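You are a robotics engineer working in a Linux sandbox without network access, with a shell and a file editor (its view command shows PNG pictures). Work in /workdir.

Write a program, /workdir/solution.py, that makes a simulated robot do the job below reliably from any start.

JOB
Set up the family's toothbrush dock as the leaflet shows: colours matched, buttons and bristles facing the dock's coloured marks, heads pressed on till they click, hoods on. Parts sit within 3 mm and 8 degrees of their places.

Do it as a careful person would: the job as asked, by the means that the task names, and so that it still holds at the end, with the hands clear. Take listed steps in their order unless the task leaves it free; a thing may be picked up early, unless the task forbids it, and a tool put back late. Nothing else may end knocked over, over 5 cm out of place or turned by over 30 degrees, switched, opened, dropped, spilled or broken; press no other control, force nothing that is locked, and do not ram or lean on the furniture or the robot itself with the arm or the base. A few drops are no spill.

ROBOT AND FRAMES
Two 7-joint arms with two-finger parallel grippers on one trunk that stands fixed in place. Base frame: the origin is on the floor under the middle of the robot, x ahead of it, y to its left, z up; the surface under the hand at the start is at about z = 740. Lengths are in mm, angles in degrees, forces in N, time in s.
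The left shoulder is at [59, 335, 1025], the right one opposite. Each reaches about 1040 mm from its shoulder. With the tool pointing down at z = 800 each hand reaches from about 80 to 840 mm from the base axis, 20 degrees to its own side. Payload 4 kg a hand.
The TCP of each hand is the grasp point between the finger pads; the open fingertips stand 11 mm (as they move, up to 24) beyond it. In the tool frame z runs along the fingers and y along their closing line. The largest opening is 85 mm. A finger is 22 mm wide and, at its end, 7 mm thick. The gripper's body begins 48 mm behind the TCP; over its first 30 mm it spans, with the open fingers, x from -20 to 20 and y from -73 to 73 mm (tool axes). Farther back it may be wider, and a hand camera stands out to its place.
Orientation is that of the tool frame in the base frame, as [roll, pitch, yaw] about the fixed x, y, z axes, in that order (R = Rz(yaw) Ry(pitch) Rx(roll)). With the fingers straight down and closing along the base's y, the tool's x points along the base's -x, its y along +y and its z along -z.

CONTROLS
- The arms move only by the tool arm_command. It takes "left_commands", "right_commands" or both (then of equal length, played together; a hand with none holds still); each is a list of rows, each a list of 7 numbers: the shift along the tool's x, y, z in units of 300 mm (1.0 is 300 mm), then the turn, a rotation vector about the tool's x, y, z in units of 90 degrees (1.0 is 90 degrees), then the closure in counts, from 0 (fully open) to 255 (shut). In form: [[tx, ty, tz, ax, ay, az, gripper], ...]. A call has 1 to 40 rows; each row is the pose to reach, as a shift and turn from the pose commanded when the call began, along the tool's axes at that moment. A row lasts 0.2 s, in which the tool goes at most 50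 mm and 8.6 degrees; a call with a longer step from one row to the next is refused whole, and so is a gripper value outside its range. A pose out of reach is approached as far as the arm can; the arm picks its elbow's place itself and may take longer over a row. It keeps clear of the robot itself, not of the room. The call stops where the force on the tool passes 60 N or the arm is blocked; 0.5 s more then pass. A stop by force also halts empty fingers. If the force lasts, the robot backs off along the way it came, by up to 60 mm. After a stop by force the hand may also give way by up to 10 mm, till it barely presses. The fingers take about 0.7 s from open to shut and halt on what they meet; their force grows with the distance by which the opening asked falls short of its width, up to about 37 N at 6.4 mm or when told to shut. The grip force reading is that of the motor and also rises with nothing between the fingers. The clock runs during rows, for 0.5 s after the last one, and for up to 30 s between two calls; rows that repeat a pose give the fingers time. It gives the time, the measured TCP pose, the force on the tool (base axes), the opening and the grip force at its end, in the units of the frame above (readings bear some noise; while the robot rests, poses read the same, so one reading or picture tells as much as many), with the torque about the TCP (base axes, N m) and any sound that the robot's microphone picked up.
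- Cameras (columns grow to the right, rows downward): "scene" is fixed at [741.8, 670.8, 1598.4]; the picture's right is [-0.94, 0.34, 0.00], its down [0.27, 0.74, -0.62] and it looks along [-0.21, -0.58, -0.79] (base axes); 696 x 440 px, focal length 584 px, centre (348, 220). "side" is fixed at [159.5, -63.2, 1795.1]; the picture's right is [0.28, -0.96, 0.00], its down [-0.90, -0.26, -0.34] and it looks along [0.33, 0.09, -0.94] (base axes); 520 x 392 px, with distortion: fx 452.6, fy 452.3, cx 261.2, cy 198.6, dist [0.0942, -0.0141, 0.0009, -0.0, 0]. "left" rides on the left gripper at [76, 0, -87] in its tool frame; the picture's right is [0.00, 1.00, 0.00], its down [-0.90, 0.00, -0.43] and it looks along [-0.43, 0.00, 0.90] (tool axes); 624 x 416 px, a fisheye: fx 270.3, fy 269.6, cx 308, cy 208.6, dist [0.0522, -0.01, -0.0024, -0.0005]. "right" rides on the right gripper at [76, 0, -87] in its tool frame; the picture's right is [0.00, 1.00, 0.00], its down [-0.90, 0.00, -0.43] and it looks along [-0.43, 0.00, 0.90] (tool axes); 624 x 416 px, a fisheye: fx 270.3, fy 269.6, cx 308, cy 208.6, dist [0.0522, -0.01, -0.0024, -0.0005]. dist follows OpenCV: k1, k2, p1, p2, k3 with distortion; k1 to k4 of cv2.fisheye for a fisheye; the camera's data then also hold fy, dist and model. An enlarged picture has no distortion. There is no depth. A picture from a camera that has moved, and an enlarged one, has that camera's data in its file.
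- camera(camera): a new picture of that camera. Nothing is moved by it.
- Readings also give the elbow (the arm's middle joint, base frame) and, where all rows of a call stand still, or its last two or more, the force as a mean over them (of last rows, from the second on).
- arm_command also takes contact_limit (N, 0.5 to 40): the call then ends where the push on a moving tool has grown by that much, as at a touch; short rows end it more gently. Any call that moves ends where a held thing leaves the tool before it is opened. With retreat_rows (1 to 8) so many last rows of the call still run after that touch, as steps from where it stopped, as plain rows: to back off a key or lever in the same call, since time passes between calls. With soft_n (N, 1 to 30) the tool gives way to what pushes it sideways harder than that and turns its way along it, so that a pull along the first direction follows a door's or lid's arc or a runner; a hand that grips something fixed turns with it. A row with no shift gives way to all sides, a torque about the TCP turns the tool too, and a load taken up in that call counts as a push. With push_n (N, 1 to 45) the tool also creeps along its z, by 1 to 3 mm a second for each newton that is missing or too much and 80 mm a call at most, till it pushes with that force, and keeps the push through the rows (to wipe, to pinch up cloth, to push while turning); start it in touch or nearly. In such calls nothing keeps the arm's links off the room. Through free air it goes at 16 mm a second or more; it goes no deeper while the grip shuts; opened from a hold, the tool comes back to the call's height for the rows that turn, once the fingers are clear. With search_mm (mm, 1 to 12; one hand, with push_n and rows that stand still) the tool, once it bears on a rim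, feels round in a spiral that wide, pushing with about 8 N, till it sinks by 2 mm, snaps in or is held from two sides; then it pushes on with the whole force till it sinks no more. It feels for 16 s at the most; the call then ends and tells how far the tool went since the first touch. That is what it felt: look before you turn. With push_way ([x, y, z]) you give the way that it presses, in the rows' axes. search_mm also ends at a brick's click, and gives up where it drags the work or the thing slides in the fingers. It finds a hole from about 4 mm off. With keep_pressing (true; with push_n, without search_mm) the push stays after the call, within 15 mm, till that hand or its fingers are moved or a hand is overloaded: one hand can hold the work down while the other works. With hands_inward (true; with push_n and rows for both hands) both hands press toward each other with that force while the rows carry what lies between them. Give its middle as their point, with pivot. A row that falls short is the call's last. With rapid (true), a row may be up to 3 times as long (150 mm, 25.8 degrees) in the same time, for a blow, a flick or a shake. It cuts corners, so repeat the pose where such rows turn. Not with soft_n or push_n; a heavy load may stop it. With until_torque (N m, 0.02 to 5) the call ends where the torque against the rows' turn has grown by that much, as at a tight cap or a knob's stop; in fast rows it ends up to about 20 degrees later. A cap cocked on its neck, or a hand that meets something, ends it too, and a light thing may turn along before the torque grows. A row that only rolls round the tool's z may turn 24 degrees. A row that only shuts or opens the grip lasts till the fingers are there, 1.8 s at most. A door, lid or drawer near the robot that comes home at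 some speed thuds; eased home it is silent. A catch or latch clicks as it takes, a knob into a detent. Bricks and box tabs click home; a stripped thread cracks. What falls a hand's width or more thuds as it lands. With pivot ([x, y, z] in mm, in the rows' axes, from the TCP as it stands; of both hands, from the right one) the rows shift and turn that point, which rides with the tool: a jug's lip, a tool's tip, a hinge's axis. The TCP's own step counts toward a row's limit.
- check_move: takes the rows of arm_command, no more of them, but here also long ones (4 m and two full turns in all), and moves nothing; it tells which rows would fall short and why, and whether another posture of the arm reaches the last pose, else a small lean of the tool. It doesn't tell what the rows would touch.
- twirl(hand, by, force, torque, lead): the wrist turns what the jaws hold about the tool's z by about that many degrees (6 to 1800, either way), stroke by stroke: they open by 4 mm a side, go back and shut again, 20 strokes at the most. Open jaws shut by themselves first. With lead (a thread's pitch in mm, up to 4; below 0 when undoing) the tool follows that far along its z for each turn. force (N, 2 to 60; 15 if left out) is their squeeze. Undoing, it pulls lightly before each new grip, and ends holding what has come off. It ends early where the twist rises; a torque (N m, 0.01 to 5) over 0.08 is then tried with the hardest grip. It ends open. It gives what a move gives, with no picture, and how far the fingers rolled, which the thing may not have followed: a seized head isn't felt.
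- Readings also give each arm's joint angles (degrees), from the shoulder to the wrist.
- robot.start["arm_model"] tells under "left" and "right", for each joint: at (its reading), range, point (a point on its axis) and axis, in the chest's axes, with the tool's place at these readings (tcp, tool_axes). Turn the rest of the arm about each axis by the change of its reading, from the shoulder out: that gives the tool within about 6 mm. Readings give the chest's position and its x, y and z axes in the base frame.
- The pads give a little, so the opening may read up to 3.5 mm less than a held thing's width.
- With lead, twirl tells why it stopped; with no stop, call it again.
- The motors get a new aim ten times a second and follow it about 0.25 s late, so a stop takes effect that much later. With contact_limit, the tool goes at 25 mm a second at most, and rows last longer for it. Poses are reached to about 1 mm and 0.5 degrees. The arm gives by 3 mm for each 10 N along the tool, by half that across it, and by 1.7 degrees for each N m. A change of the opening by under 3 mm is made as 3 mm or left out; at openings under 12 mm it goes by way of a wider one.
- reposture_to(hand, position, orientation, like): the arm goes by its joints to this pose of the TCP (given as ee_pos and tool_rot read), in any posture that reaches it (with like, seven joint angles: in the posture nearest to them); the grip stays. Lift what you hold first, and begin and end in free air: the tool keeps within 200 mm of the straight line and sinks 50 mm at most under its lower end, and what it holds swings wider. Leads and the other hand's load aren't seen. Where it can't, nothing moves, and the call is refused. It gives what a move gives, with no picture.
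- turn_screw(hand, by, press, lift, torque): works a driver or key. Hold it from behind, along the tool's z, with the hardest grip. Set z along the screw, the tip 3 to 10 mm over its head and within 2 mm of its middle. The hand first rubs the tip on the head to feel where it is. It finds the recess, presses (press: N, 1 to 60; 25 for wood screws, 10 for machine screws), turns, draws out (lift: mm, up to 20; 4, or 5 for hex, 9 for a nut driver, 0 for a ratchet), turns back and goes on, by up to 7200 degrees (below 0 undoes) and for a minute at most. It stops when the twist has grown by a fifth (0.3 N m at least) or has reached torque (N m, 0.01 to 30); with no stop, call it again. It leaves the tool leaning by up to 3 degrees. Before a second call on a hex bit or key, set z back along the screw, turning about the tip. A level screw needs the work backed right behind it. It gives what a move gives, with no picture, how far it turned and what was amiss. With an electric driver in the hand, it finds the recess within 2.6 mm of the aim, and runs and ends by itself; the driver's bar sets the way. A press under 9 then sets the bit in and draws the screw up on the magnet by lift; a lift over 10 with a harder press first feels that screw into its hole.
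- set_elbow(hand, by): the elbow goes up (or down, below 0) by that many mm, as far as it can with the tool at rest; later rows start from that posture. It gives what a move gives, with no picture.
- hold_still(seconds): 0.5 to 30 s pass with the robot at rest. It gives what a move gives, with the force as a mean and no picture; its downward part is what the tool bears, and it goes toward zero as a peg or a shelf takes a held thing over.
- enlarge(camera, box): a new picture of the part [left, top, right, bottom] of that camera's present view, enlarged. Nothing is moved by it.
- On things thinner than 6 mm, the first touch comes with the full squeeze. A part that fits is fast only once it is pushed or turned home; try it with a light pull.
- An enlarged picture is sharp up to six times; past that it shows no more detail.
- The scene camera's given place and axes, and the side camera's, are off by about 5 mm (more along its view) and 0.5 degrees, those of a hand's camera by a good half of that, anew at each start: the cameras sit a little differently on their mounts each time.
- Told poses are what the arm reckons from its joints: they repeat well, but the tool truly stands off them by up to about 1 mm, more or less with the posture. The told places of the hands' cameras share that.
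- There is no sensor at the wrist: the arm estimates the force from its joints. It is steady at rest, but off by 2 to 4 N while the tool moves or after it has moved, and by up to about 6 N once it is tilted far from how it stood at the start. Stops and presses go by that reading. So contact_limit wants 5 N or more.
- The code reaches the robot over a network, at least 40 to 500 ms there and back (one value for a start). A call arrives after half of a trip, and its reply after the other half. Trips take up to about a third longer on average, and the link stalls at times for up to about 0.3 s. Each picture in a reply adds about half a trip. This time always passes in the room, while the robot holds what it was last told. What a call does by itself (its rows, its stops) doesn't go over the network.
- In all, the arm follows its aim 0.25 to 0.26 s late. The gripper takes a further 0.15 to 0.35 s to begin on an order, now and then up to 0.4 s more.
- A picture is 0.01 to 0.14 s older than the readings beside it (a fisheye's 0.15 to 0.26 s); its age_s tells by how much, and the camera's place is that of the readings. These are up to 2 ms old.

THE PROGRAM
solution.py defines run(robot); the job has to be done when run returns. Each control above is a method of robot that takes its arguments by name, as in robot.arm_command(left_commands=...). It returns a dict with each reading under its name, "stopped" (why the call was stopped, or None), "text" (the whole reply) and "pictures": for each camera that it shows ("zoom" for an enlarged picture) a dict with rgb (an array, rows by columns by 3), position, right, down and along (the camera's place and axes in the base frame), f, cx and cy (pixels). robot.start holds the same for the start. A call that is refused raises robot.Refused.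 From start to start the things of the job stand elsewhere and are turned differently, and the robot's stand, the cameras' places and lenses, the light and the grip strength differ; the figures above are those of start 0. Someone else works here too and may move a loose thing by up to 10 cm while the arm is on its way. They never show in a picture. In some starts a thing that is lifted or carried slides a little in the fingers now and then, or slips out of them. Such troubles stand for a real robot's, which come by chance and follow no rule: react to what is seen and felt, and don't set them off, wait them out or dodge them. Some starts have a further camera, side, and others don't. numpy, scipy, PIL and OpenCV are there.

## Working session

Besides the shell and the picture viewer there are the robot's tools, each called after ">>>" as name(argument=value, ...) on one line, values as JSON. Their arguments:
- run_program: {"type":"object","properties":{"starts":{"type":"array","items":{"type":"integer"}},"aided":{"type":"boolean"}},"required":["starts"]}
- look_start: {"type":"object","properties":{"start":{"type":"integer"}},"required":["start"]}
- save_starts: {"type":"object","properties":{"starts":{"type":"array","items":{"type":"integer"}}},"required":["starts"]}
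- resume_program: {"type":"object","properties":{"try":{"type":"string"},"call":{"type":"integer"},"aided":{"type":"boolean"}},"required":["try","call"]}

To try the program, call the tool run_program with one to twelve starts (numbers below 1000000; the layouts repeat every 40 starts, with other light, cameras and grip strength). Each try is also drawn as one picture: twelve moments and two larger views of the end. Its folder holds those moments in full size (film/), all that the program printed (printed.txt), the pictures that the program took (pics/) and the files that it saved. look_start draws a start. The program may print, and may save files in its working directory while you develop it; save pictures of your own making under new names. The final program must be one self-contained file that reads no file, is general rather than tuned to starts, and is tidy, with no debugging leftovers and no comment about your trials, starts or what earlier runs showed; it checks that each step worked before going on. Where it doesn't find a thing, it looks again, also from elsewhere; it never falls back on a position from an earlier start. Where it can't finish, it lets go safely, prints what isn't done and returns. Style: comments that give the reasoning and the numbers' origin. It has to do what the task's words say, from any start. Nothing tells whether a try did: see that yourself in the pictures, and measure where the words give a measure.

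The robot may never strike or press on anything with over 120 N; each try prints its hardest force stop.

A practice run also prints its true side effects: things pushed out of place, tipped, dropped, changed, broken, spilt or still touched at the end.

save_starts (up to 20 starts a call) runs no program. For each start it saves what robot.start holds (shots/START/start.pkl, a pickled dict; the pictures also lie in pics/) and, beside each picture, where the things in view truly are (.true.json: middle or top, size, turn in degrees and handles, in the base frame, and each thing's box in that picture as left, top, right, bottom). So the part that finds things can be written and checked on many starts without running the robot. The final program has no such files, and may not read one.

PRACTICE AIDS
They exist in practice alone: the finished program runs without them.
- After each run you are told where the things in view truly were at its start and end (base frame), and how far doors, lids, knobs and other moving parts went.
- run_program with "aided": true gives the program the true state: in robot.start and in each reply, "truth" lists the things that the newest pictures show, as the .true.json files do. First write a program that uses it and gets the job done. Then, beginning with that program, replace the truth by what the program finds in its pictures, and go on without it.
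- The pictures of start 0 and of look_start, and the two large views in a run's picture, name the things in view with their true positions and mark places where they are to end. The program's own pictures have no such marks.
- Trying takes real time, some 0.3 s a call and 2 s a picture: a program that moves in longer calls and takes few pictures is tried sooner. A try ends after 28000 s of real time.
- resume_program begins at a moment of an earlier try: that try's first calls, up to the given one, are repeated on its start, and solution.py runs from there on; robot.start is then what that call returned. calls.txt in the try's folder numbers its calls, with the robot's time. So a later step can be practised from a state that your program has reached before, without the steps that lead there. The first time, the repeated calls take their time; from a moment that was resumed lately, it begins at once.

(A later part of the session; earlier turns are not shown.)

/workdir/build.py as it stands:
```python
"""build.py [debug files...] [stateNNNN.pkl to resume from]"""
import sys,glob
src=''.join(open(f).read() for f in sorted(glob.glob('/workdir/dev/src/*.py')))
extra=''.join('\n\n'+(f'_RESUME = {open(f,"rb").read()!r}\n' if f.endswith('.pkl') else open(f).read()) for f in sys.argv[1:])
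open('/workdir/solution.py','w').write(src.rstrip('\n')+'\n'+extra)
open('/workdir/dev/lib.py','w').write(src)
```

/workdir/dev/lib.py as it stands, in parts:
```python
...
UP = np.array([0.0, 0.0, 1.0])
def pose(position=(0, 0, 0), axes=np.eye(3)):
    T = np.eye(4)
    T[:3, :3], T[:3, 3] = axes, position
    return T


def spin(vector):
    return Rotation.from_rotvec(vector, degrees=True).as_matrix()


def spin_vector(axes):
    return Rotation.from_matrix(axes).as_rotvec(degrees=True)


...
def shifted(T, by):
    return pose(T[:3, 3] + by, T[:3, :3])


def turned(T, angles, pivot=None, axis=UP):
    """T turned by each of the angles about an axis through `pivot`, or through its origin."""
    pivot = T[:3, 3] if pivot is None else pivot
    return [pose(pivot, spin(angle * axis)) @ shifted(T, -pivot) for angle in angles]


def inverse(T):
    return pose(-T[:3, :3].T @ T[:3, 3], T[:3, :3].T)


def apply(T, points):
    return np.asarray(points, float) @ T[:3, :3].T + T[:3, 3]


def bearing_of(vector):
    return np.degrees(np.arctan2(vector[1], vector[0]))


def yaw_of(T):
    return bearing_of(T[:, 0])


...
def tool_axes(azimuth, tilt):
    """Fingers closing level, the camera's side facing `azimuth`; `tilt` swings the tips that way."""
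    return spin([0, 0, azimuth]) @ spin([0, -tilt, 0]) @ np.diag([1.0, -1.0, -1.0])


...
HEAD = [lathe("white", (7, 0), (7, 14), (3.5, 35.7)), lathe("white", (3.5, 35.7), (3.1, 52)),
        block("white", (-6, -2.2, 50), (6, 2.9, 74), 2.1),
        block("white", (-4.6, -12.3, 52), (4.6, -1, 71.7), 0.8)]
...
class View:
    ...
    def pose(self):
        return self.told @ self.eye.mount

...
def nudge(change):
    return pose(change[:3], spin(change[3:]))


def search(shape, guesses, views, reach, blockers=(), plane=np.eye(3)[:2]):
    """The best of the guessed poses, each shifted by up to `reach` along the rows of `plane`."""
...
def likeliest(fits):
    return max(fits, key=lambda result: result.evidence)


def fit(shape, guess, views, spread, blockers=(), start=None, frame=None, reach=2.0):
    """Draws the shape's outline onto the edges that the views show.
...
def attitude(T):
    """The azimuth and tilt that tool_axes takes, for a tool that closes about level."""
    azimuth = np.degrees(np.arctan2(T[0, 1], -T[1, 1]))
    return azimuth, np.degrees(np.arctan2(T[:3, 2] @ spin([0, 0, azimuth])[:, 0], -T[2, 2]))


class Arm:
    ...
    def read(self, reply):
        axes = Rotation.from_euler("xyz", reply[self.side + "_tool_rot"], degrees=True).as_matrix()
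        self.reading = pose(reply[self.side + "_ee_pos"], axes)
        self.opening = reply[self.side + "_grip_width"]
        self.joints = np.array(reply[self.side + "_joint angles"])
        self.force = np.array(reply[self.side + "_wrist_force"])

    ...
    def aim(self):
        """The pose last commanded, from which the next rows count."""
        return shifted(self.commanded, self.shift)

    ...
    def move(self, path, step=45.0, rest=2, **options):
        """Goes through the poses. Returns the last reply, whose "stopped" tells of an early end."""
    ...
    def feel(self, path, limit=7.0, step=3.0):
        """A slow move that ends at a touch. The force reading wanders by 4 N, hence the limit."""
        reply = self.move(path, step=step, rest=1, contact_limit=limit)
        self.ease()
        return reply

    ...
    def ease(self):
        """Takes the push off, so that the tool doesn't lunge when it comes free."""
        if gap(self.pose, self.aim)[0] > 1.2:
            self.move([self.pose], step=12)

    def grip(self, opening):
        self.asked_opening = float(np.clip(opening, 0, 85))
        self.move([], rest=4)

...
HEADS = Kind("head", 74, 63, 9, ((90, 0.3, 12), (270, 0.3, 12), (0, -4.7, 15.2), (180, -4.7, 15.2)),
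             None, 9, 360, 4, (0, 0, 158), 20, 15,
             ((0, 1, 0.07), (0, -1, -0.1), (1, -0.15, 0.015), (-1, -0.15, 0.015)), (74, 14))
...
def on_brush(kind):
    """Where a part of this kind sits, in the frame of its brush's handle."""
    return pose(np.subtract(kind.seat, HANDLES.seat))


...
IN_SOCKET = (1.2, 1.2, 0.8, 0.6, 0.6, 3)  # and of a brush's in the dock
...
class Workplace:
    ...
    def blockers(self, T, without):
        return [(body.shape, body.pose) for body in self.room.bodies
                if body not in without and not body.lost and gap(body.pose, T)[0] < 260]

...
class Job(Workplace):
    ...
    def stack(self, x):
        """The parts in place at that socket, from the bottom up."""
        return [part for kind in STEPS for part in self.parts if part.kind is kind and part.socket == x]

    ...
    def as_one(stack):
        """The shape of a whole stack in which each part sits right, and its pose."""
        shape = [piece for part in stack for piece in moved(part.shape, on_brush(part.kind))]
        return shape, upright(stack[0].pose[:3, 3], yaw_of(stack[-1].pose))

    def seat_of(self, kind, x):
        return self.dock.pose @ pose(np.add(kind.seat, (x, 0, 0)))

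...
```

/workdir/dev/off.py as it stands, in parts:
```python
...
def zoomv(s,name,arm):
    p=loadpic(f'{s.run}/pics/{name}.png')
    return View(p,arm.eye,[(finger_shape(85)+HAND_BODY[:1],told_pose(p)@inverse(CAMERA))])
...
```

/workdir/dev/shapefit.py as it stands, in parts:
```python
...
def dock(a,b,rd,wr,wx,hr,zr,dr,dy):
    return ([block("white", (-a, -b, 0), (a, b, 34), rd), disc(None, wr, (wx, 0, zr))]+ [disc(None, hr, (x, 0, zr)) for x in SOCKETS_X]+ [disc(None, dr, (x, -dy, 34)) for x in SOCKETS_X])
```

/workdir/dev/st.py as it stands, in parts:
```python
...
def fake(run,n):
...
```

```bash
cd /workdir && sed -n 461,504p runs/046_start687/log.txt | cut -c1-165; python3 - <<'E'
import glob,re,collections
# all presses in logged runs: force at click, steps, tilt
rows=[]
for f in sorted(glob.glob('/workdir/runs/0[2-4]*/log.txt')):
    L=open(f).read().split('\n'); cur=[]
    for l in L+['']:
        m=re.search(r'#(\d+) ([lr]) press \(([-\d.]+) ([-\d.]+) ([-\d.]+) az(-?\d+) t(-?\d+)\).* w([\d.]+) F\[\s*([-\d.]+)\s+([-\d.]+)\s+([-\d.]+)\s*\]',l)
        if m: cur.append((m,l))
        elif cur and 'truth' not in l and 'SLID' not in l:
            heard=[(m,l) for m,l in cur if 'HEARD' in l]
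            rows.append((f.split('/')[-2],len(cur),int(cur[0][0][7]),max(float(m[11]) for m,_ in cur),bool(heard),float(cur[0][0][5])-min(float(m[5]) for m,_ in cur),cur[0][0][1])); cur=[]
print(len(rows),'presses; not heard:',[r for r in rows if not r[4]])
import numpy as np
F=np.array([r[3] for r in rows if r[4]]); print(np.percentile(F,[0,10,50,90,100])); print(collections.Counter(r[1] for r in rows if r[4]))
E
```

```text
FILL head -135.0 call 378 real 833
      #379 r park (402.0 -481.2 1029.8 az0 t0) e[ 2.  -1.2 -0.2] w22.0 F[ 1.   0.2 -0.7] J[ 5 11 36 99 -7 72 32]
      elbow right J[ 5 11 36 99 -7 72 32]
  TAKE head (599.0 -0.0 740.0 y-75.0 l0.0) left face [90.   0.3 12. ] tilt 38 open 28 cost 0.7 goal (831.2 62.7 899.1 y-105.8 l0.0)
      #383 l take (590.1 -2.0 864.3 az15 t38) e[-0.7  0.3 -1. ] w27.6 F[-1.4 -0.3 -0.1] J[  50   44    4   91   54   40 -103]
    fit149 measure (599.0 0.7 740.0 y-75.0 l0.0)>(599.4 1.0 739.8 y-73.9 l0.0) s=0.86 e=48
      #385 l reach_for (591.7 -0.9 844.9 az16 t38) e[ 0.4  0.5 -0.2] w27.6 F[-1.9 -0.6  0. ] J[  50   46    4   91   55   39 -107]
      #386 l reach_for (591.3 -1.2 819.6 az16 t38) e[ 0.   0.2 -0.5] w27.6 F[-1.1 -1.9 -0.6] J[  51   48    6   91   56   36 -110]
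    fit150 measure (599.4 1.4 739.8 y-73.9 l0.0)>(599.4 1.1 739.9 y-75.1 l0.0) s=0.71 e=65
      #388 l grip (591.4 -1.0 820.0 az16 t38) e w12.0 F[-1.1 -1.9 -0.7] J[  51   48    6   91   56   36 -110]
      #389 l take (591.2 -1.2 834.1 az16 t38) e[-0.1 -0.1  0.1] w12.0 F[-1.5 -0.9 -0.8] J[  51   47    5   91   55   38 -108]
  PUT call 389
      #391 l carry_to_dock (770.2 100.9 1011.0 az-16 t38) e[-0.7  0.4  0.2] w12.0 F[-1.6 -1.6 -0.3] J[  2  42 -31  71  39  37 -28]
      #393 l view_seat (760.2 62.0 1010.7 az-16 t38) e[ 0.2 -0.1 -0.1] w12.0 F[-1.2 -1.3  0. ] J[  8  42 -29  69  40  40 -32]
    fit151 measure_load (767.9 60.1 930.9 y-105.5 l0.3)>(767.8 60.3 930.7 y-106.0 l0.2) s=0.84 e=42
    fit152 measure_load (767.9 60.1 930.9 y-105.5 l0.3)>(768.1 60.2 926.9 y-105.9 l0.5) s=0.85 e=44
    fit153 measure_stack (830.5 64.2 749.9 y59.2 l0.0)>(830.6 64.1 749.5 y60.2 l0.1) s=0.71 e=130
   seat (830.7 64.1 898.5 y-105.8 l0.0)
      #396 l put (823.0 66.7 1011.9 az-15 t38) e[ 0.2  0.5 -0.5] w12.0 F[-0.9 -0.9 -0.4] J[  8  50 -32  52  39  47 -24]
      #397 l put (822.6 65.7 1004.3 az-15 t38) e[-0.2 -0.5 -0.1] w12.0 F[-1.2 -1.2  0.8] J[  8  51 -31  53  39  46 -25]
      #398 l put (823.4 66.2 992.1 az-15 t38) e[0.6 0.  2.7] w12.0 F[-1.4 -1.7  2.9] J[  8  51 -30  55  40  44 -26]
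      #399 l put (823.3 66.3 992.1 az-15 t38) e[-0.1  0.1  0. ] w12.0 F[-1.  -1.6  0.6] J[  8  51 -30  55  40  44 -26]
      #400 l press (823.4 66.1 992.0 az-15 t38) e[ 0.  -0.1  3.5] w12.0 F[-1.6 -1.   3.7] J[  8  51 -30  55  40  44 -26]
      #401 l press (824.2 66.1 991.5 az-15 t38) e[ 0.9 -0.3  5.7] w12.0 F[-1.4 -0.9  5.6] J[  8  51 -30  55  40  43 -26]
      #402 l press (823.3 66.0 990.7 az-15 t38) e[ 0.9 -0.6  7.1] w12.0 F[-1.1 -0.9  7. ] J[  8  51 -30  56  40  43 -26]
      #403 l press (823.2 66.2 990.2 az-15 t39) e[ 0.8 -0.7  8.6] w12.0 F[-1.3 -1.2  8.2] J[  8  51 -30  56  40  42 -26]
      #404 l press (823.1 66.4 985.3 az-15 t38) e[ 0.6 -0.6  5.7] w12.0 F[-1.9 -0.9  5.5] J[  8  51 -30  56  40  42 -26]
      #405 l press (823.4 66.3 984.8 az-15 t38) e[ 0.7 -0.6  7.3] w12.0 F[-1.8 -1.2  6.4] J[  8  51 -30  56  40  42 -27]
      #406 l press (823.4 66.0 984.4 az-15 t39) e[ 0.8 -0.9  8.9] w12.0 F[-2.  -1.2  8.1] J[  8  51 -30  57  40  41 -27]
      #407 l press (823.5 65.9 984.1 az-15 t39) e[ 1.  -1.3 10.6] w12.0 F[-2.1 -1.5  9.5] J[  8  51 -30  57  40  41 -27]
      #408 l press (823.5 66.5 983.9 az-15 t39) e[ 1.2 -1.1 12.4] w12.0 F[-2.8 -1.3 11.6] J[  8  51 -30  57  40  41 -27]
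      #409 l press (823.3 66.2 983.7 az-15 t39) e[ 1.2 -1.2 14.2] w12.0 F[-2.6 -1.1 12.7] J[  8  51 -29  57  40  40 -27]
      #410 l press (823.1 66.5 983.7 az-15 t39) e[-0.2  0.3  0. ] w12.0 F[-1.4 -1.6  1.4] J[  8  51 -29  58  40  40 -27]
        truth teal ring [833  64 893] y-167 t1
      #411 l press (824.2 66.2 983.8 az-15 t40) e[ 1.  -0.1  6.1] w12.0 F[-2.5 -0.6  5.8] J[  8  51 -29  58  40  39 -28]
      #412 l press (823.8 66.0 983.6 az-15 t40) e[ 1.7 -0.6 11.9] w12.0 F[-1.8 -0.8 10.9] J[  8  50 -29  59  40  38 -28]
        truth teal handle [833  64 834] y-106 t1
      #413 l press (823.9 66.2 983.3 az-15 t41) e[ 2.5 -0.9 17.6] w12.0 F[-2.7 -0.9 15.8] J[  8  50 -28  60  41  37 -29]
      #414 l press (823.4 66.4 983.1 az-15 t41) e[ 2.8 -1.  23.4] w12.0 F[-3.2 -1.  19.7] J[  8  50 -28  60  41  37 -29]
      #415 l press (823.4 65.7 982.9 az-15 t41) e[ 3.1 -1.8 29.2] w12.0 F[-4.2 -1.6 24.7] J[  8  50 -28  61  41  36 -30]
      #416 l press (823.6 66.5 974.1 az-15 t41) e[ 3.6 -1.8 26.4] w12.0 F[-1.8 -0.9 21.4] J[  8  50 -27  62  42  34 -30] HEARD snap
      #417 l press (823.9 66.6 974.3 az-16 t41) e[0.3 0.1 0.2] w12.0 F[-0.8 -1.6  1.2] J[  8  50 -27  62  41  34 -30]
      #418 l grip (823.9 66.6 974.3 az-16 t41) e w22.0 F[-0.7 -1.5  1.3] J[  8  50 -27  62  41  34 -30]
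      #419 l let_go (823.8 67.2 1004.5 az-16 t41) e[0.  0.6 0.2] w22.0 F[-1.4 -0.6  0. ] J[  7  49 -30  59  41  39 -28]
148 presses; not heard: []
[10.3  12.61 17.95 24.73 31.5 ]
Counter({5: 25, 6: 24, 7: 20, 14: 14, 13: 13, 8: 10, 15: 10, 18: 5, 16: 5, 10: 5, 17: 4, 9: 4, 12: 4, 11: 4, 21: 1})
```

```bash
cd /workdir && cat > solution.py <<'E'
def run(robot):
    s = robot.start
    print({k: s.get(k) for k in ("t", "stopped", "heard", "left_ee_pos", "left_tool_rot", "left_wrist_force", "left_moment", "left_grip_width")})
    r = robot.camera(camera="left")
    tr = r["truth"]; tr = tr["things"] if isinstance(tr, dict) else tr
    for t in tr:
        if "head" in t["name"] or "teal" in t["name"]: print(t["name"], t.get("centre"), t.get("yaw"), t.get("tilt"))
E
```

```text
(no output)
```

>>> resume_program(try="045_start687", call=415, aided=true)

```text
start 687: the program ran to its end; ended at 882 s after 1 calls; force stops 0; side effects: dock head2 is still touched; picture: runs/047_start687/film.png
truly, at the start (base frame, mm): toothbrush dock middle [794.0, -66.0, 757.0], turned -106.0 degrees; rinsing beaker middle [655.0, -57.0, 780.0], turned -161.0 degrees; teal toothbrush handle middle [817.0, 194.0, 825.0], turned -40.0 degrees; teal collar ring middle [598.0, 52.0, 744.0], turned 134.0 degrees; bristle hood middle [780.0, -270.0, 754.0], turned -146.0 degrees; pink toothbrush handle middle [606.0, 315.0, 825.0], turned -127.0 degrees; pink collar ring middle [692.0, 269.0, 744.0], turned 133.0 degrees; bristle hood middle [680.0, 114.0, 754.0], turned -156.0 degrees; yellow toothbrush handle middle [674.0, 164.0, 825.0], turned -70.0 degrees; yellow collar ring middle [729.0, 340.0, 744.0], turned 65.0 degrees; bristle hood middle [589.0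, -376.0, 754.0], turned -70.0 degrees; red toothbrush handle middle [516.0, 136.0, 825.0], turned -87.0 degrees; red collar ring middle [574.0, -198.0, 744.0], turned 26.0 degrees; bristle hood middle [567.0, 156.0, 754.0], turned 152.0 degrees; toothbrush head middle [657.0, -310.0, 793.0], turned -94.0 degrees; toothbrush head middle [653.0, -360.0, 793.0], turned -94.0 degrees
truly, at the end (base frame, mm): toothbrush dock middle [794.0, -66.0, 757.0], turned -106.0 degrees; rinsing beaker middle [761.0, -179.0, 802.0], turned -162.0 degrees; teal toothbrush handle middle [832.0, 63.0, 834.0], turned -105.0 degrees; teal collar ring middle [833.0, 63.0, 893.0], turned -167.0 degrees; bristle hood middle [780.0, -270.0, 754.0], turned -146.0 degrees; pink toothbrush handle middle [815.0, 6.0, 833.0], turned -105.0 degrees; pink collar ring middle [815.0, 6.0, 893.0], turned 57.0 degrees; bristle hood middle [680.0, 114.0, 754.0], turned -156.0 degrees; yellow toothbrush handle middle [798.0, -52.0, 833.0], turned -106.0 degrees; yellow collar ring middle [798.0, -51.0, 893.0], turned -12.0 degrees; bristle hood middle [589.0, -376.0, 754.0], turned -70.0 degrees; red toothbrush handle middle [782.0, -109.0, 833.0], turned -105.0 degrees; red collar ring middle [782.0, -109.0, 893.0], turned 85.0 degrees; bristle hood middle [567.0, 156.0, 754.0], turned 152.0 degrees; toothbrush head middle [657.0, -310.0, 793.0], turned -94.0 degrees; toothbrush head middle [653.0, -360.0, 793.0], turned -94.0 degrees
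{'t': 881.6, 'stopped': None, 'heard': None, 'left_ee_pos': [822.4, 64.8, 981.9], 'left_tool_rot': [179.7, -41.0, -14.6], 'left_wrist_force': [-2.1, -0.6, 23.0], 'left_moment': [0.06, -0.02, 0.25], 'left_grip_width': 12.0}
teal toothbrush handle [832.0, 63.0, 834.0] -105.0 1
teal collar ring [833.0, 63.0, 893.0] -167.0 1
toothbrush head [657.0, -310.0, 793.0] -94.0 0
toothbrush head [653.0, -360.0, 793.0] -94.0 0
```

```bash
cd /workdir && python3 build.py && cat > dev/t_yaw3.py <<'E'
from off import *
s=fake('046_start687',419); s.run='/workdir/runs/045_start687'
head=[p for p in s.stack(-135.0) if p.kind is HEADS][0]; stack=s.stack(-135.0); below=stack[:-1]
arm=s.arms[1]
for ns in (471,487),(652,654),(728,730),(652,654,728,730):
    views=[zoomv(s,f'{n}_zoom',arm) for n in ns]
    print([ (round(bearing_of(v.pose[:3,3]-head.pose[:3,3])-yaw_of(s.dock.pose)+90)) for v in views])
    seat=s.seat_of(HEADS,-135.0)
    shape, base = s.as_one(below); bl=s.blockers(base,below)
    seen = fit(shape, search(shape, [base], views, 6, bl), views, IN_SOCKET, bl)
    seat = pose((seen.pose @ on_brush(HEADS))[:3, 3], seat[:3, :3]); bl=s.blockers(seat,[head])
    for sp in (3,3,3,3,3,4),(3,3,.1,3,3,4),(.1,.1,4,3,3,4):
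        r=likeliest(fit(HEAD,seat,views,sp,bl,start=seat@nudge([0,y,z,lean,0,a])) for a in (-6,0) for y in (0,2) for z in (0,3) for lean in (0,3))
        print(ns,sp,'head',(inverse(seat)@r.pose)[:3,3].round(1),spin_vector((inverse(seat)@r.pose)[:3,:3]).round(1),round(r.support,2),round(r.evidence))
E
cd dev && python3 t_yaw3.py; cd ..; python3 - <<'E'
from PIL import Image
a=Image.open('/workdir/runs/045_start687/pics/730_zoom.png').crop((230,180,400,350)).resize((510,510),Image.LANCZOS)
b=Image.open('/workdir/runs/045_start687/pics/728_zoom.png').crop((230,200,400,370)).resize((510,510),Image.LANCZOS)
c=Image.open('/workdir/runs/045_start687/pics/728_zoom.png').crop((470,290,620,440)).resize((510,510),Image.LANCZOS)
M=Image.new('RGB',(1530,510)); [M.paste(i,(k*510,0)) for k,i in enumerate((a,b,c))]; M.resize((1224,408)).save('/tmp/m.png')
E
```

```text
[25, 25]
(471, 487) (3, 3, 3, 3, 3, 4) head [-0.4  1.4  2.4] [ 3.6 -0.1  0.3] 0.7 110
(471, 487) (3, 3, 0.1, 3, 3, 4) head [-1.1  2.8  0. ] [ 3.4 -0.3  0.6] 0.67 91
(471, 487) (0.1, 0.1, 4, 3, 3, 4) head [0.1 0.1 5.1] [ 3.9  0.2 -0.1] 0.75 128
[339, 23]
(652, 654) (3, 3, 3, 3, 3, 4) head [-0.   1.   3.6] [ 3.7 -0.3  1.1] 0.87 104
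(652, 654) (3, 3, 0.1, 3, 3, 4) head [ 0.   1.4 -0. ] [ 3.1 -0.5 -0.3] 0.62 40
(652, 654) (0.1, 0.1, 4, 3, 3, 4) head [-0.   0.1  3.9] [ 3.  -0.2  1.1] 0.77 81
[25, 360]
(728, 730) (3, 3, 3, 3, 3, 4) head [-0.   1.2  3.6] [ 3.8 -0.4  1. ] 0.87 169
(728, 730) (3, 3, 0.1, 3, 3, 4) head [ 0.1  1.3 -0. ] [ 3.7 -0.5  0.8] 0.53 44
(728, 730) (0.1, 0.1, 4, 3, 3, 4) head [0.1 0.3 4.5] [ 3.  -0.5  0.8] 0.74 119
[339, 23, 25, 360]
(652, 654, 728, 730) (3, 3, 3, 3, 3, 4) head [-0.1  0.8  3.6] [3.4 0.3 1. ] 0.61 119
(652, 654, 728, 730) (3, 3, 0.1, 3, 3, 4) head [-0.9  3.  -0.1] [4.2 0.5 1.2] 0.47 39
(652, 654, 728, 730) (0.1, 0.1, 4, 3, 3, 4) head [0.1 0.2 4.9] [ 3.2 -0.7  5.4] 0.65 144
```

View /tmp/m.png

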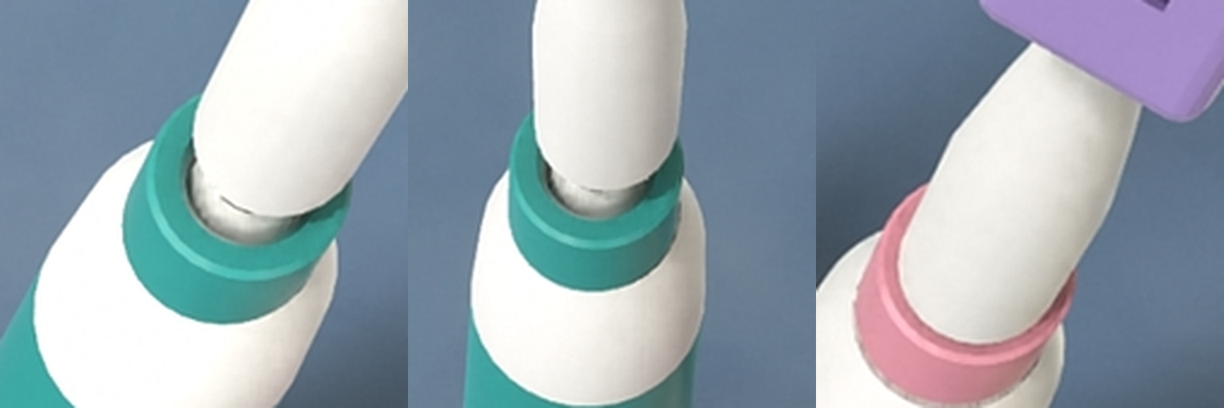

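```bash
cd /workdir && python3 - <<'E'
import glob,re,collections,numpy as np
rows=[]
pat=r'#(\d+) ([lr]) (press|put) \(([-\d.]+) ([-\d.]+) ([-\d.]+) az(-?\d+) t(-?\d+)\).* w([\d.]+) F\[\s*([-\d.]+)\s+([-\d.]+)\s+([-\d.]+)\s*\]'
sounds=collections.Counter()
for f in sorted(glob.glob('/workdir/runs/0[2-4]*/log.txt')):
    L=[l for l in open(f).read().split('\n') if 'truth' not in l and 'SLID' not in l]
    for i,l in enumerate(L):
        if 'HEARD' in l:
            sounds[l.split('HEARD')[1].strip(), l.split()[2]]+=1
            m=re.search(pat,l); p=re.search(pat,L[i-1])
            if m and p and 'snap' in l:
                j=i
                while re.search(pat,L[j-1]): j-=1
                first=re.search(pat,L[j]) 
                off=next((x for x in L[i:i+25] if x.startswith('   off')),'')
                rows.append((round(float(p[6])-float(m[6]),1),int(m[8])-int(first[8]),float(p[12]),float(m[12]),f.split('/')[-2],m[1],off.strip()[:40]))
print(sounds)
rows.sort(); print(len(rows)); print(np.percentile([r[0] for r in rows],[0,5,25,50,75,100]))
for r in rows[:10]: print(r)
print(collections.Counter(r[1] for r in rows))
E
```

```text
Counter({('snap', 'press'): 148, ('thud', 'carry_to_dock'): 10, ('snap, thud', 'set_down'): 1, ('thud', 'view_seat'): 1})
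148
[1.2 2.3 4.7 4.9 5.3 8.8]
(1.2, 1, 10.1, 10.6, '031_start43', '467', 'off 1.1 (0.3 -0.8 2.0 y0.3 l0.0)')
(1.8, 0, 10.8, 11.3, '031_start63', '455', 'off 0.7 (0.4 0.7 1.8 y-1.2 l0.0)')
(1.8, 1, 10.8, 10.4, '031_start64', '441', 'off 1.1 (0.9 -1.1 2.1 y-0.3 l0.0)')
(1.8, 1, 13.5, 13.7, '031_start45', '494', 'off 0.4 (-0.5 0.8 1.5 y-0.8 l0.0)')
(1.9, 0, 11.6, 11.0, '031_start64', '402', 'off 1.3 (1.1 -1.7 2.3 y0.8 l0.0)')
(2.0, 2, 12.8, 17.6, '029_start49', '461', 'off 0.3 (1.4 0.3 1.4 y-0.6 l0.0)')
(2.2, 1, 12.4, 18.3, '025_start15', '368', 'off 0.9 (0.7 -1.4 1.9 y0.2 l0.0)')
(2.3, 1, 11.1, 17.2, '031_start45', '627', 'off 0.3 (-0.3 -0.4 0.8 y3.6 l0.0)')
(2.3, 2, 12.0, 14.6, '029_start53', '405', 'off 0.5 (-1.1 1.2 2.7 y-0.5 l0.0)')
(2.6, 1, 10.1, 11.1, '031_start40', '480', 'off 1.2 (1.2 -2.8 2.4 y-0.5 l0.0)')
Counter({1: 76, 2: 36, 0: 23, 3: 7, -1: 3, 4: 2, -2: 1})
```

```bash
cd /workdir && cat > solution.py <<'E'
def run(robot):
    s = robot.start
    print({k: s.get(k) for k in ("t", "stopped", "heard", "left_ee_pos", "left_tool_rot", "left_wrist_force", "left_moment", "left_grip_width")})
    print(s["text"][:500])
E
grep -h "STOP" runs/0[2-4]*/log.txt | grep " press " | sed 's/.*STOP//' | sort | uniq -c
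```

```text
(no output)
```

>>> resume_program(try="045_start687", call=416, aided=true)

```text
start 687: the program ran to its end; ended at 884 s after 0 calls; force stops 0; side effects: dock head2 is still touched; picture: runs/048_start687/film.png
truly, at the start (base frame, mm): toothbrush dock middle [794.0, -66.0, 757.0], turned -106.0 degrees; rinsing beaker middle [655.0, -57.0, 780.0], turned -161.0 degrees; teal toothbrush handle middle [817.0, 194.0, 825.0], turned -40.0 degrees; teal collar ring middle [598.0, 52.0, 744.0], turned 134.0 degrees; bristle hood middle [780.0, -270.0, 754.0], turned -146.0 degrees; pink toothbrush handle middle [606.0, 315.0, 825.0], turned -127.0 degrees; pink collar ring middle [692.0, 269.0, 744.0], turned 133.0 degrees; bristle hood middle [680.0, 114.0, 754.0], turned -156.0 degrees; yellow toothbrush handle middle [674.0, 164.0, 825.0], turned -70.0 degrees; yellow collar ring middle [729.0, 340.0, 744.0], turned 65.0 degrees; bristle hood middle [589.0, -376.0, 754.0], turned -70.0 degrees; red toothbrush handle middle [516.0, 136.0, 825.0], turned -87.0 degrees; red collar ring middle [574.0, -198.0, 744.0], turned 26.0 degrees; bristle hood middle [567.0, 156.0, 754.0], turned 152.0 degrees; toothbrush head middle [657.0, -310.0, 793.0], turned -94.0 degrees; toothbrush head middle [653.0, -360.0, 793.0], turned -94.0 degrees
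truly, at the end (base frame, mm): toothbrush dock middle [794.0, -66.0, 757.0], turned -106.0 degrees; rinsing beaker middle [761.0, -179.0, 802.0], turned -162.0 degrees; teal toothbrush handle middle [833.0, 63.0, 834.0], turned -105.0 degrees; bristle hood middle [780.0, -270.0, 754.0], turned -146.0 degrees; pink toothbrush handle middle [815.0, 6.0, 833.0], turned -105.0 degrees; pink collar ring middle [815.0, 6.0, 893.0], turned 57.0 degrees; bristle hood middle [680.0, 114.0, 754.0], turned -156.0 degrees; yellow toothbrush handle middle [798.0, -52.0, 833.0], turned -106.0 degrees; yellow collar ring middle [798.0, -51.0, 893.0], turned -12.0 degrees; bristle hood middle [589.0, -376.0, 754.0], turned -70.0 degrees; red toothbrush handle middle [782.0, -109.0, 834.0], turned -105.0 degrees; red collar ring middle [782.0, -109.0, 893.0], turned 85.0 degrees; bristle hood middle [567.0, 156.0, 754.0], turned 152.0 degrees; toothbrush head middle [657.0, -310.0, 793.0], turned -94.0 degrees; toothbrush head middle [653.0, -360.0, 793.0], turned -94.0 degrees; toothbrush head middle [831.0, 63.0, 940.0], turned -105.0 degrees
{'t': 883.6, 'stopped': 'stopped in row 3 (left hand): the arm was blocked; the commanded pose is now the measured one', 'heard': None, 'left_ee_pos': [823.2, 64.3, 982.0], 'left_tool_rot': [179.9, -41.1, -14.8], 'left_wrist_force': [-1.2, -1.0, 1.5], 'left_moment': [0.08, 0.1, 0.21], 'left_grip_width': 12.0}
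t: 883.6
left_ee_pos: [823.2, 64.3, 982.0]
left_tool_rot: [179.9, -41.1, -14.8]
left_wrist_force: [-1.2, -1.0, 1.5]
left_moment: [0.08, 0.1, 0.21]
left_grip_width: 12.0
left_grip_force: 27.8
left_joint angles: [9.5, 49.3, -25.2, 60.7, 39.3, 35.5, -29.5]
left_elbow: [374.0, 282.8, 1301.1]
right_ee_pos: [399.0, -479.8, 1029.3]
right_tool_rot: [-179.8, -0.1, 0.3]
right_wrist_force: [-0.3, -0.9, -1.6]
right_moment: [-0.05, 0.33, -0.06]
right_grip_width: 22.0
right_grip_force: 0.1
right_joint angles:
```

```bash
cd /workdir; cat > dev/probe1.py <<'E'

MODE = "plain"
def run(robot):
    s = dict(robot.start); s["pictures"] = {"left": robot.camera(camera="left")["pictures"]["left"]}
    a = Arm(robot, "left") if False else None
    class R:
        start = s; Refused = robot.Refused
        def __getattr__(self, n): return getattr(robot, n)
    a = Arm(R(), "left"); a.asked_opening = 3
    def show(r): print(a.pose[:3, 3].round(1), np.round(attitude(a.pose), 1), 'lag', (a.pose - a.aim)[:3, 3].round(1), 'F', a.force, r["left_moment"], r["stopped"], r.get("heard"))
    start = a.pose
    for i in range(14):
        drift = a.pose[:3, 3] - start[:3, 3]
        T = shifted(a.aim, -drift * (1, 1, 0) - 3 * UP)
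        r = robot.arm_command(**a.rows([T, T], 3)); a.read(r); a.commanded = shifted(T, -a.shift); show(r)
        if r["stopped"] or r.get("heard") or a.force[2] > 45: break
    v = robot.enlarge(camera="left", box=[260, 200, 360, 300])
    tr = v["truth"]; tr = tr["things"] if isinstance(tr, dict) else tr
    print([(t["name"], t.get("centre"), t.get("yaw"), t.get("tilt")) for t in tr if "head" in t["name"] or "teal" in t["name"]])
E
python3 build.py dev/probe1.py
```

```text
(no output)
```

>>> resume_program(try="045_start687", call=416, aided=true)

```text
start 687: the program ran to its end; ended at 900 s after 13 calls; force stops 0; side effects: dock head2 is still touched; picture: runs/049_start687/film.png
truly, at the start (base frame, mm): toothbrush dock middle [794.0, -66.0, 757.0], turned -106.0 degrees; rinsing beaker middle [655.0, -57.0, 780.0], turned -161.0 degrees; teal toothbrush handle middle [817.0, 194.0, 825.0], turned -40.0 degrees; teal collar ring middle [598.0, 52.0, 744.0], turned 134.0 degrees; bristle hood middle [780.0, -270.0, 754.0], turned -146.0 degrees; pink toothbrush handle middle [606.0, 315.0, 825.0], turned -127.0 degrees; pink collar ring middle [692.0, 269.0, 744.0], turned 133.0 degrees; bristle hood middle [680.0, 114.0, 754.0], turned -156.0 degrees; yellow toothbrush handle middle [674.0, 164.0, 825.0], turned -70.0 degrees; yellow collar ring middle [729.0, 340.0, 744.0], turned 65.0 degrees; bristle hood middle [589.0, -376.0, 754.0], turned -70.0 degrees; red toothbrush handle middle [516.0, 136.0, 825.0], turned -87.0 degrees; red collar ring middle [574.0, -198.0, 744.0], turned 26.0 degrees; bristle hood middle [567.0, 156.0, 754.0], turned 152.0 degrees; toothbrush head middle [657.0, -310.0, 793.0], turned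 -94.0 degrees; toothbrush head middle [653.0, -360.0, 793.0], turned -94.0 degrees
truly, at the end (base frame, mm): toothbrush dock middle [794.0, -66.0, 757.0], turned -106.0 degrees; rinsing beaker middle [761.0, -179.0, 802.0], turned -162.0 degrees; teal toothbrush handle middle [832.0, 63.0, 834.0], turned -105.0 degrees; teal collar ring middle [833.0, 62.0, 893.0], turned -167.0 degrees; bristle hood middle [780.0, -270.0, 754.0], turned -146.0 degrees; pink toothbrush handle middle [815.0, 6.0, 833.0], turned -105.0 degrees; pink collar ring middle [815.0, 6.0, 893.0], turned 57.0 degrees; bristle hood middle [680.0, 114.0, 754.0], turned -156.0 degrees; yellow toothbrush handle middle [798.0, -52.0, 833.0], turned -106.0 degrees; yellow collar ring middle [798.0, -51.0, 893.0], turned -12.0 degrees; bristle hood middle [589.0, -376.0, 754.0], turned -70.0 degrees; red toothbrush handle middle [782.0, -109.0, 833.0], turned -105.0 degrees; red collar ring middle [782.0, -109.0, 893.0], turned 85.0 degrees; bristle hood middle [567.0, 156.0, 754.0], turned 152.0 degrees; toothbrush head middle [657.0, -310.0, 793.0], turned -94.0 degrees; toothbrush head middle [653.0, -360.0, 793.0], turned -94.0 degrees
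[823.1  64.4 981.9] [-14.8  41.3] lag [-0.3  0.   2.9] F [-1.7 -0.9  5. ] [0.17, 0.2, 0.19] None None
[823.7  64.2 981.9] [-14.9  41.4] lag [-0.  -0.2  5.9] F [-2.4 -0.6  7.1] [0.22, 0.21, 0.21] None None
[823.7  64.1 981.9] [-14.8  41.6] lag [ 0.3 -0.5  8.9] F [-2.4 -0.5  9.4] [0.23, 0.18, 0.23] None None
[823.5  64.6 981.8] [-14.8  41.9] lag [ 0.4 -0.3 11.8] F [-2.2 -0.8 12. ] [0.2, 0.17, 0.15] None None
[823.9  64.2 981.8] [-14.8  42.2] lag [ 0.9 -0.5 14.8] F [-2.8 -0.1 14.8] [0.15, 0.24, 0.14] None None
[823.8  64.1 981.7] [-14.8  42.5] lag [ 1.3 -0.8 17.7] F [-2.8  0.  17.4] [0.11, 0.18, 0.16] None None
[823.9  64.4 981.6] [-14.8  42.7] lag [ 1.8 -0.8 20.6] F [-3.5 -0.1 20.1] [0.13, 0.17, 0.18] None None
[823.9  64.2 981.5] [-14.8  43. ] lag [ 2.3 -1.  23.5] F [-3.3  0.2 22.1] [0.1, 0.06, 0.2] None None
[824.   64.2 981.5] [-14.8  43.2] lag [ 2.9 -1.2 26.5] F [-3.4  0.  23.7] [0.09, 0.07, 0.21] None None
[823.9  63.8 981.1] [-14.8  43.4] lag [ 3.4 -1.8 29.1] F [-3.2 -0.1 25.9] [0.15, 0.06, 0.22] None None
[823.4  64.3 976.3] [-14.8  43.3] lag [ 3.4 -1.9 27.3] F [-2.4 -1.3 25.2] [0.24, 0.0, 0.39] None snap
[('teal toothbrush handle', [832.0, 63.0, 834.0], -105.0, 1), ('teal collar ring', [833.0, 62.0, 893.0], -167.0, 1), ('toothbrush head', [657.0, -310.0, 793.0], -94.0, 0), ('toothbrush head', [653.0, -360.0, 793.0], -94.0, 0)]
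```

```bash
cd /workdir && cat > dev/probe1.py <<'E'

def run(robot):
    s = dict(robot.start); s["pictures"] = {"left": robot.camera(camera="left")["pictures"]["left"]}
    class R:
        start = s; Refused = robot.Refused
        def __getattr__(self, n): return getattr(robot, n)
    a = Arm(R(), "left"); a.asked_opening = 3
    def show(r): print(r["t"], a.pose[:3, 3].round(1), np.round(attitude(a.pose), 1), 'F', a.force, r["left_moment"], r["stopped"], r.get("heard"), [l for l in r["text"].split("\n") if not l.startswith(("left_", "right_", "t:", "chest", "truth"))][:4])
    for n, rows in (12, 5), (20, 5), (30, 5), (45, 8):
        way = (a.reading[:3, :3].T @ -UP).tolist()
        r = robot.arm_command(left_commands=[[0, 0, 0, 0, 0, 0, 246]] * rows, push_n=n, push_way=way); a.read(r); show(r)
        r = robot.hold_still(seconds=0.5); a.read(r); show(r)
    v = robot.enlarge(camera="left", box=[290, 250, 330, 290])
    tr = v["truth"]; tr = tr["things"] if isinstance(tr, dict) else tr
    print([(t["name"], t.get("centre"), t.get("yaw"), t.get("tilt")) for t in tr if "head" in t["name"] or "teal" in t["name"]])
E
python3 build.py dev/probe1.py
```

```text
(no output)
```

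>>> resume_program(try="045_start687", call=416, aided=true)

```text
start 687: the program ran to its end; ended at 900 s after 10 calls; force stops 0; side effects: dock head2 is still touched; picture: runs/050_start687/film.png
truly, at the start (base frame, mm): toothbrush dock middle [794.0, -66.0, 757.0], turned -106.0 degrees; rinsing beaker middle [655.0, -57.0, 780.0], turned -161.0 degrees; teal toothbrush handle middle [817.0, 194.0, 825.0], turned -40.0 degrees; teal collar ring middle [598.0, 52.0, 744.0], turned 134.0 degrees; bristle hood middle [780.0, -270.0, 754.0], turned -146.0 degrees; pink toothbrush handle middle [606.0, 315.0, 825.0], turned -127.0 degrees; pink collar ring middle [692.0, 269.0, 744.0], turned 133.0 degrees; bristle hood middle [680.0, 114.0, 754.0], turned -156.0 degrees; yellow toothbrush handle middle [674.0, 164.0, 825.0], turned -70.0 degrees; yellow collar ring middle [729.0, 340.0, 744.0], turned 65.0 degrees; bristle hood middle [589.0, -376.0, 754.0], turned -70.0 degrees; red toothbrush handle middle [516.0, 136.0, 825.0], turned -87.0 degrees; red collar ring middle [574.0, -198.0, 744.0], turned 26.0 degrees; bristle hood middle [567.0, 156.0, 754.0], turned 152.0 degrees; toothbrush head middle [657.0, -310.0, 793.0], turned -94.0 degrees; toothbrush head middle [653.0, -360.0, 793.0], turned -94.0 degrees
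truly, at the end (base frame, mm): toothbrush dock middle [794.0, -66.0, 757.0], turned -106.0 degrees; rinsing beaker middle [761.0, -179.0, 802.0], turned -162.0 degrees; teal toothbrush handle middle [833.0, 62.0, 834.0], turned -105.0 degrees; teal collar ring middle [836.0, 61.0, 894.0], turned -167.0 degrees; bristle hood middle [780.0, -270.0, 754.0], turned -146.0 degrees; pink toothbrush handle middle [815.0, 6.0, 833.0], turned -105.0 degrees; pink collar ring middle [815.0, 6.0, 893.0], turned 57.0 degrees; bristle hood middle [680.0, 114.0, 754.0], turned -156.0 degrees; yellow toothbrush handle middle [798.0, -52.0, 834.0], turned -106.0 degrees; yellow collar ring middle [798.0, -51.0, 893.0], turned -12.0 degrees; bristle hood middle [589.0, -376.0, 754.0], turned -70.0 degrees; red toothbrush handle middle [782.0, -109.0, 834.0], turned -105.0 degrees; red collar ring middle [782.0, -109.0, 893.0], turned 85.0 degrees; bristle hood middle [567.0, 156.0, 754.0], turned 152.0 degrees; toothbrush head middle [657.0, -310.0, 793.0], turned -94.0 degrees; toothbrush head middle [653.0, -360.0, 793.0], turned -94.0 degrees
886.2 [823.6  64.1 981.9] [-14.9  41.7] F [-3.1 -0.1 11.5] [0.22, 0.2, 0.23] None None ["left joints allow a turn about the tool's z of: [220.0, -200.0]", 'stops so far: 1']
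887.6 [823.7  64.  981.9] [-14.9  41.7] F [-3.  -0.2 11.3] [0.22, 0.18, 0.23] None None ['stops so far: 1']
889.5 [824.5  63.5 981.6] [-14.8  42.5] F [-3.1 -0.3 18.7] [0.2, 0.11, 0.26] None None ["left joints allow a turn about the tool's z of: [220.0, -200.0]", 'stops so far: 1']
891.0 [824.6  63.5 981.6] [-14.8  42.6] F [-3.1 -0.3 18.7] [0.18, 0.07, 0.25] None None ['stops so far: 1']
892.9 [826.1  63.2 976.3] [-14.8  43.3] F [-2.3 -0.3 24.1] [0.16, -0.04, 0.35] None snap ["left joints allow a turn about the tool's z of: [220.0, -200.0]", 'heard: snap', 'stops so far: 1']
894.5 [826.1  63.  976.3] [-14.8  43.3] F [-2.2 -0.4 23.9] [0.14, -0.02, 0.33] None None ['stops so far: 1']
897.5 [828.9  61.6 955.9] [-14.9  44.6] F [-0.7 -1.   1.5] [-0.03, 0.1, 0.31] stopped in row 8 (left hand): the arm was blocked; the commanded pose is now the measured one None ["left joints allow a turn about the tool's z of: [220.0, -210.0]", 'stops so far: 2', 'stopped in row 8 (left hand): the arm was blocked; the commanded pose is now the measured one']
898.9 [828.8  61.4 955.9] [-14.9  44.8] F [-0.7 -0.9  0.5] [-0.05, 0.07, 0.33] None None ['stops so far: 2']
[('teal toothbrush handle', [833.0, 62.0, 834.0], -105.0, 2), ('teal collar ring', [836.0, 61.0, 894.0], -167.0, 2), ('toothbrush head', [657.0, -310.0, 793.0], -94.0, 0), ('toothbrush head', [653.0, -360.0, 793.0], -94.0, 0)]
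```

```bash
cd /workdir && python3 build.py && python3 - <<'E'
import glob,re,collections,numpy as np
pat=r'#(\d+) ([lr]) (press|put) \(([-\d.]+) ([-\d.]+) ([-\d.]+) az(-?\d+) t(-?\d+)\) e\[\s*([-\d.]+)\s+([-\d.]+)\s+([-\d.]+)\s*\] w([\d.]+) F\[\s*([-\d.]+)\s+([-\d.]+)\s+([-\d.]+)\s*\]'
by=collections.defaultdict(list); st=[]
for f in sorted(glob.glob('/workdir/runs/0[2-4]*/log.txt')):
    L=[l for l in open(f).read().split('\n') if 'truth' not in l and 'SLID' not in l]
    for i,l in enumerate(L):
        if 'HEARD snap' in l:
            m=re.search(pat,l); p=re.search(pat,L[i-1])
            if m and p:
                j=i
                while re.search(pat,L[j-1]): j-=1
                first=re.search(pat,L[j]); F=float(p[15])-float(first[15]); lag=float(p[11])
                reach=np.hypot(float(m[4])-60,float(m[5])-(330 if m[2]=='l' else -330))
                by[int(f.split('start')[1].split('/')[0])].append(f'{F:.0f}N/{lag:.0f}mm/{int(m[8])-int(first[8])}d/{float(p[6])-float(m[6]):.0f}')
                if lag>5: st.append((reach,F/lag,int(first[8])))
for k in sorted(by): print(k,' '.join(by[k][:8]))
st=np.array(st)
for a in range(450,900,75):
    s=st[(st[:,0]>a)&(st[:,0]<=a+75)]
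    if len(s): print(a,len(s),np.percentile(s[:,1],[0,50,100]).round(2))
E
```

```text
6 11N/15mm/1d/5 16N/15mm/2d/5 22N/21mm/2d/6 23N/26mm/2d/6
7 20N/21mm/1d/5 18N/20mm/1d/4 18N/15mm/1d/5 18N/16mm/1d/6
8 11N/9mm/1d/5 11N/16mm/0d/5 17N/15mm/1d/5 10N/9mm/1d/3
9 19N/20mm/1d/5 12N/10mm/0d/5 14N/10mm/0d/5 13N/10mm/1d/5
10 20N/15mm/1d/5 15N/10mm/1d/5 12N/9mm/1d/5 12N/10mm/0d/5
11 13N/10mm/1d/5 20N/20mm/-2d/6 14N/9mm/1d/5 17N/15mm/0d/6
12 24N/20mm/1d/5 19N/15mm/1d/6 20N/15mm/1d/5 16N/10mm/1d/5
13 20N/21mm/1d/5 20N/21mm/2d/6 12N/15mm/1d/5 10N/10mm/1d/5
14 16N/15mm/1d/5 24N/20mm/2d/5 14N/10mm/0d/5 15N/9mm/-1d/5
15 12N/8mm/1d/2 13N/9mm/1d/5 14N/10mm/1d/5 20N/20mm/1d/5
16 20N/15mm/1d/5 18N/14mm/0d/5 14N/9mm/0d/5 16N/10mm/0d/6
17 22N/15mm/1d/5 25N/15mm/1d/5 14N/10mm/0d/5 18N/10mm/1d/6
18 24N/20mm/1d/6 20N/20mm/-1d/5 12N/9mm/0d/5 17N/16mm/1d/5
19 17N/21mm/2d/5 16N/21mm/1d/5 22N/20mm/1d/5 15N/20mm/1d/5 18N/26mm/2d/5 23N/26mm/2d/5 24N/26mm/2d/6
40 29N/23mm/2d/6 15N/12mm/1d/5 17N/11mm/2d/5 12N/9mm/1d/3
41 9N/6mm/1d/4 23N/17mm/1d/6 26N/17mm/0d/5 17N/11mm/0d/6
42 22N/18mm/2d/5 25N/23mm/2d/6 12N/9mm/0d/5 19N/17mm/2d/6
43 13N/11mm/0d/5 11N/7mm/1d/1 22N/18mm/1d/4 27N/22mm/2d/6
44 21N/17mm/1d/5 32N/28mm/2d/7 14N/12mm/1d/5 15N/18mm/2d/5
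45 13N/11mm/1d/2 15N/12mm/1d/4 22N/22mm/3d/6 10N/10mm/1d/2
46 19N/27mm/3d/5 20N/24mm/2d/5 11N/10mm/1d/5 22N/20mm/2d/5 20N/29mm/4d/6 20N/23mm/3d/6 16N/17mm/2d/5 25N/23mm/3d/5
47 23N/26mm/1d/5 16N/20mm/2d/5 28N/26mm/2d/5 17N/14mm/1d/4
48 20N/17mm/1d/6 19N/17mm/1d/5 20N/17mm/2d/5 11N/9mm/1d/4
49 18N/14mm/1d/5 16N/15mm/2d/2 16N/12mm/1d/5 14N/12mm/1d/5 13N/9mm/0d/4
50 14N/12mm/1d/5 20N/18mm/2d/6 16N/11mm/1d/5 12N/11mm/1d/4
51 16N/15mm/1d/5 18N/15mm/0d/5 17N/15mm/1d/5 16N/15mm/-1d/5
52 15N/12mm/1d/5 15N/12mm/1d/5 16N/12mm/2d/5 17N/12mm/1d/5
53 19N/20mm/2d/5 11N/10mm/1d/5 22N/21mm/1d/6 10N/10mm/1d/5 19N/17mm/2d/5 14N/12mm/2d/2 26N/28mm/4d/8 13N/12mm/2d/5
55 25N/23mm/3d/8 21N/18mm/2d/6 20N/17mm/2d/5 13N/15mm/0d/4
57 10N/6mm/0d/4 23N/17mm/1d/5 23N/16mm/0d/5 10N/6mm/1d/4
62 21N/24mm/2d/6 17N/18mm/2d/6 12N/12mm/1d/5 17N/12mm/2d/5
63 14N/6mm/1d/5 12N/4mm/0d/4 24N/10mm/1d/5 10N/4mm/0d/2
64 18N/12mm/1d/5 11N/8mm/0d/2 12N/6mm/1d/2 22N/18mm/1d/8
687 17N/18mm/2d/5 25N/29mm/3d/9 14N/14mm/1d/5 28N/28mm/3d/6
450 7 [1.51 1.73 1.78]
525 17 [1.21 1.43 1.87]
600 44 [0.73 1.23 1.57]
675 43 [0.78 1.1  1.44]
750 22 [0.77 0.93 1.23]
825 9 [0.69 0.78 1.02]
```

```bash
cd /workdir && cat > dev/probe1.py <<'E'

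def run(robot):
    s = dict(robot.start); s["pictures"] = {"left": robot.camera(camera="left")["pictures"]["left"]}
    class R:
        start = s; Refused = robot.Refused
        def __getattr__(self, n): return getattr(robot, n)
    a = Arm(R(), "left"); a.asked_opening = 3
    def show(r): print(a.pose[:3, 3].round(1), np.round(attitude(a.pose), 1), 'lag', (a.pose - a.aim)[:3, 3].round(1), 'F', a.force, r["left_moment"], r["stopped"], r.get("heard"))
    # straighten about the grip
    pivot = apply(a.pose, (-5, 0, 18)); T = turned(a.pose, [3.0], pivot, spin([0, 0, -14.8])[:, 1])[0]
    show(a.move([T], step=3)); start = a.pose
    for i in range(14):
        drift = a.pose[:3, 3] - start[:3, 3]
        T = pose(a.aim[:3, 3] - drift * (1, 1, 0) - 3 * UP, start[:3, :3] @ a.pose[:3, :3].T @ a.aim[:3, :3])
        r = robot.arm_command(**a.rows([T, T], 3)); a.read(r); a.commanded = shifted(T, -a.shift); show(r)
        if r["stopped"] or r.get("heard") or a.force[2] > 45: break
    a.ease(); a.grip(22); a.move([shifted(a.aim, 50 * UP)]); a.asked_opening = 0
    a.move([pose((800, 230, 1030), tool_axes(-8, 38)), pose((820, 230, 775), tool_axes(-8, 38))])
    show(a.feel([shifted(a.aim, -20 * UP)]))
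    for n, rows in (15, 5), (25, 5), (35, 8), (45, 8), (45, 8), (1, 8):
        way = (a.reading[:3, :3].T @ -UP).tolist()
        r = robot.arm_command(left_commands=[[0, 0, 0, 0, 0, 0, 255]] * rows, push_n=n, push_way=way); a.read(r); print(n, end=' '); show(r)
E
python3 build.py dev/probe1.py
```

```text
(no output)
```

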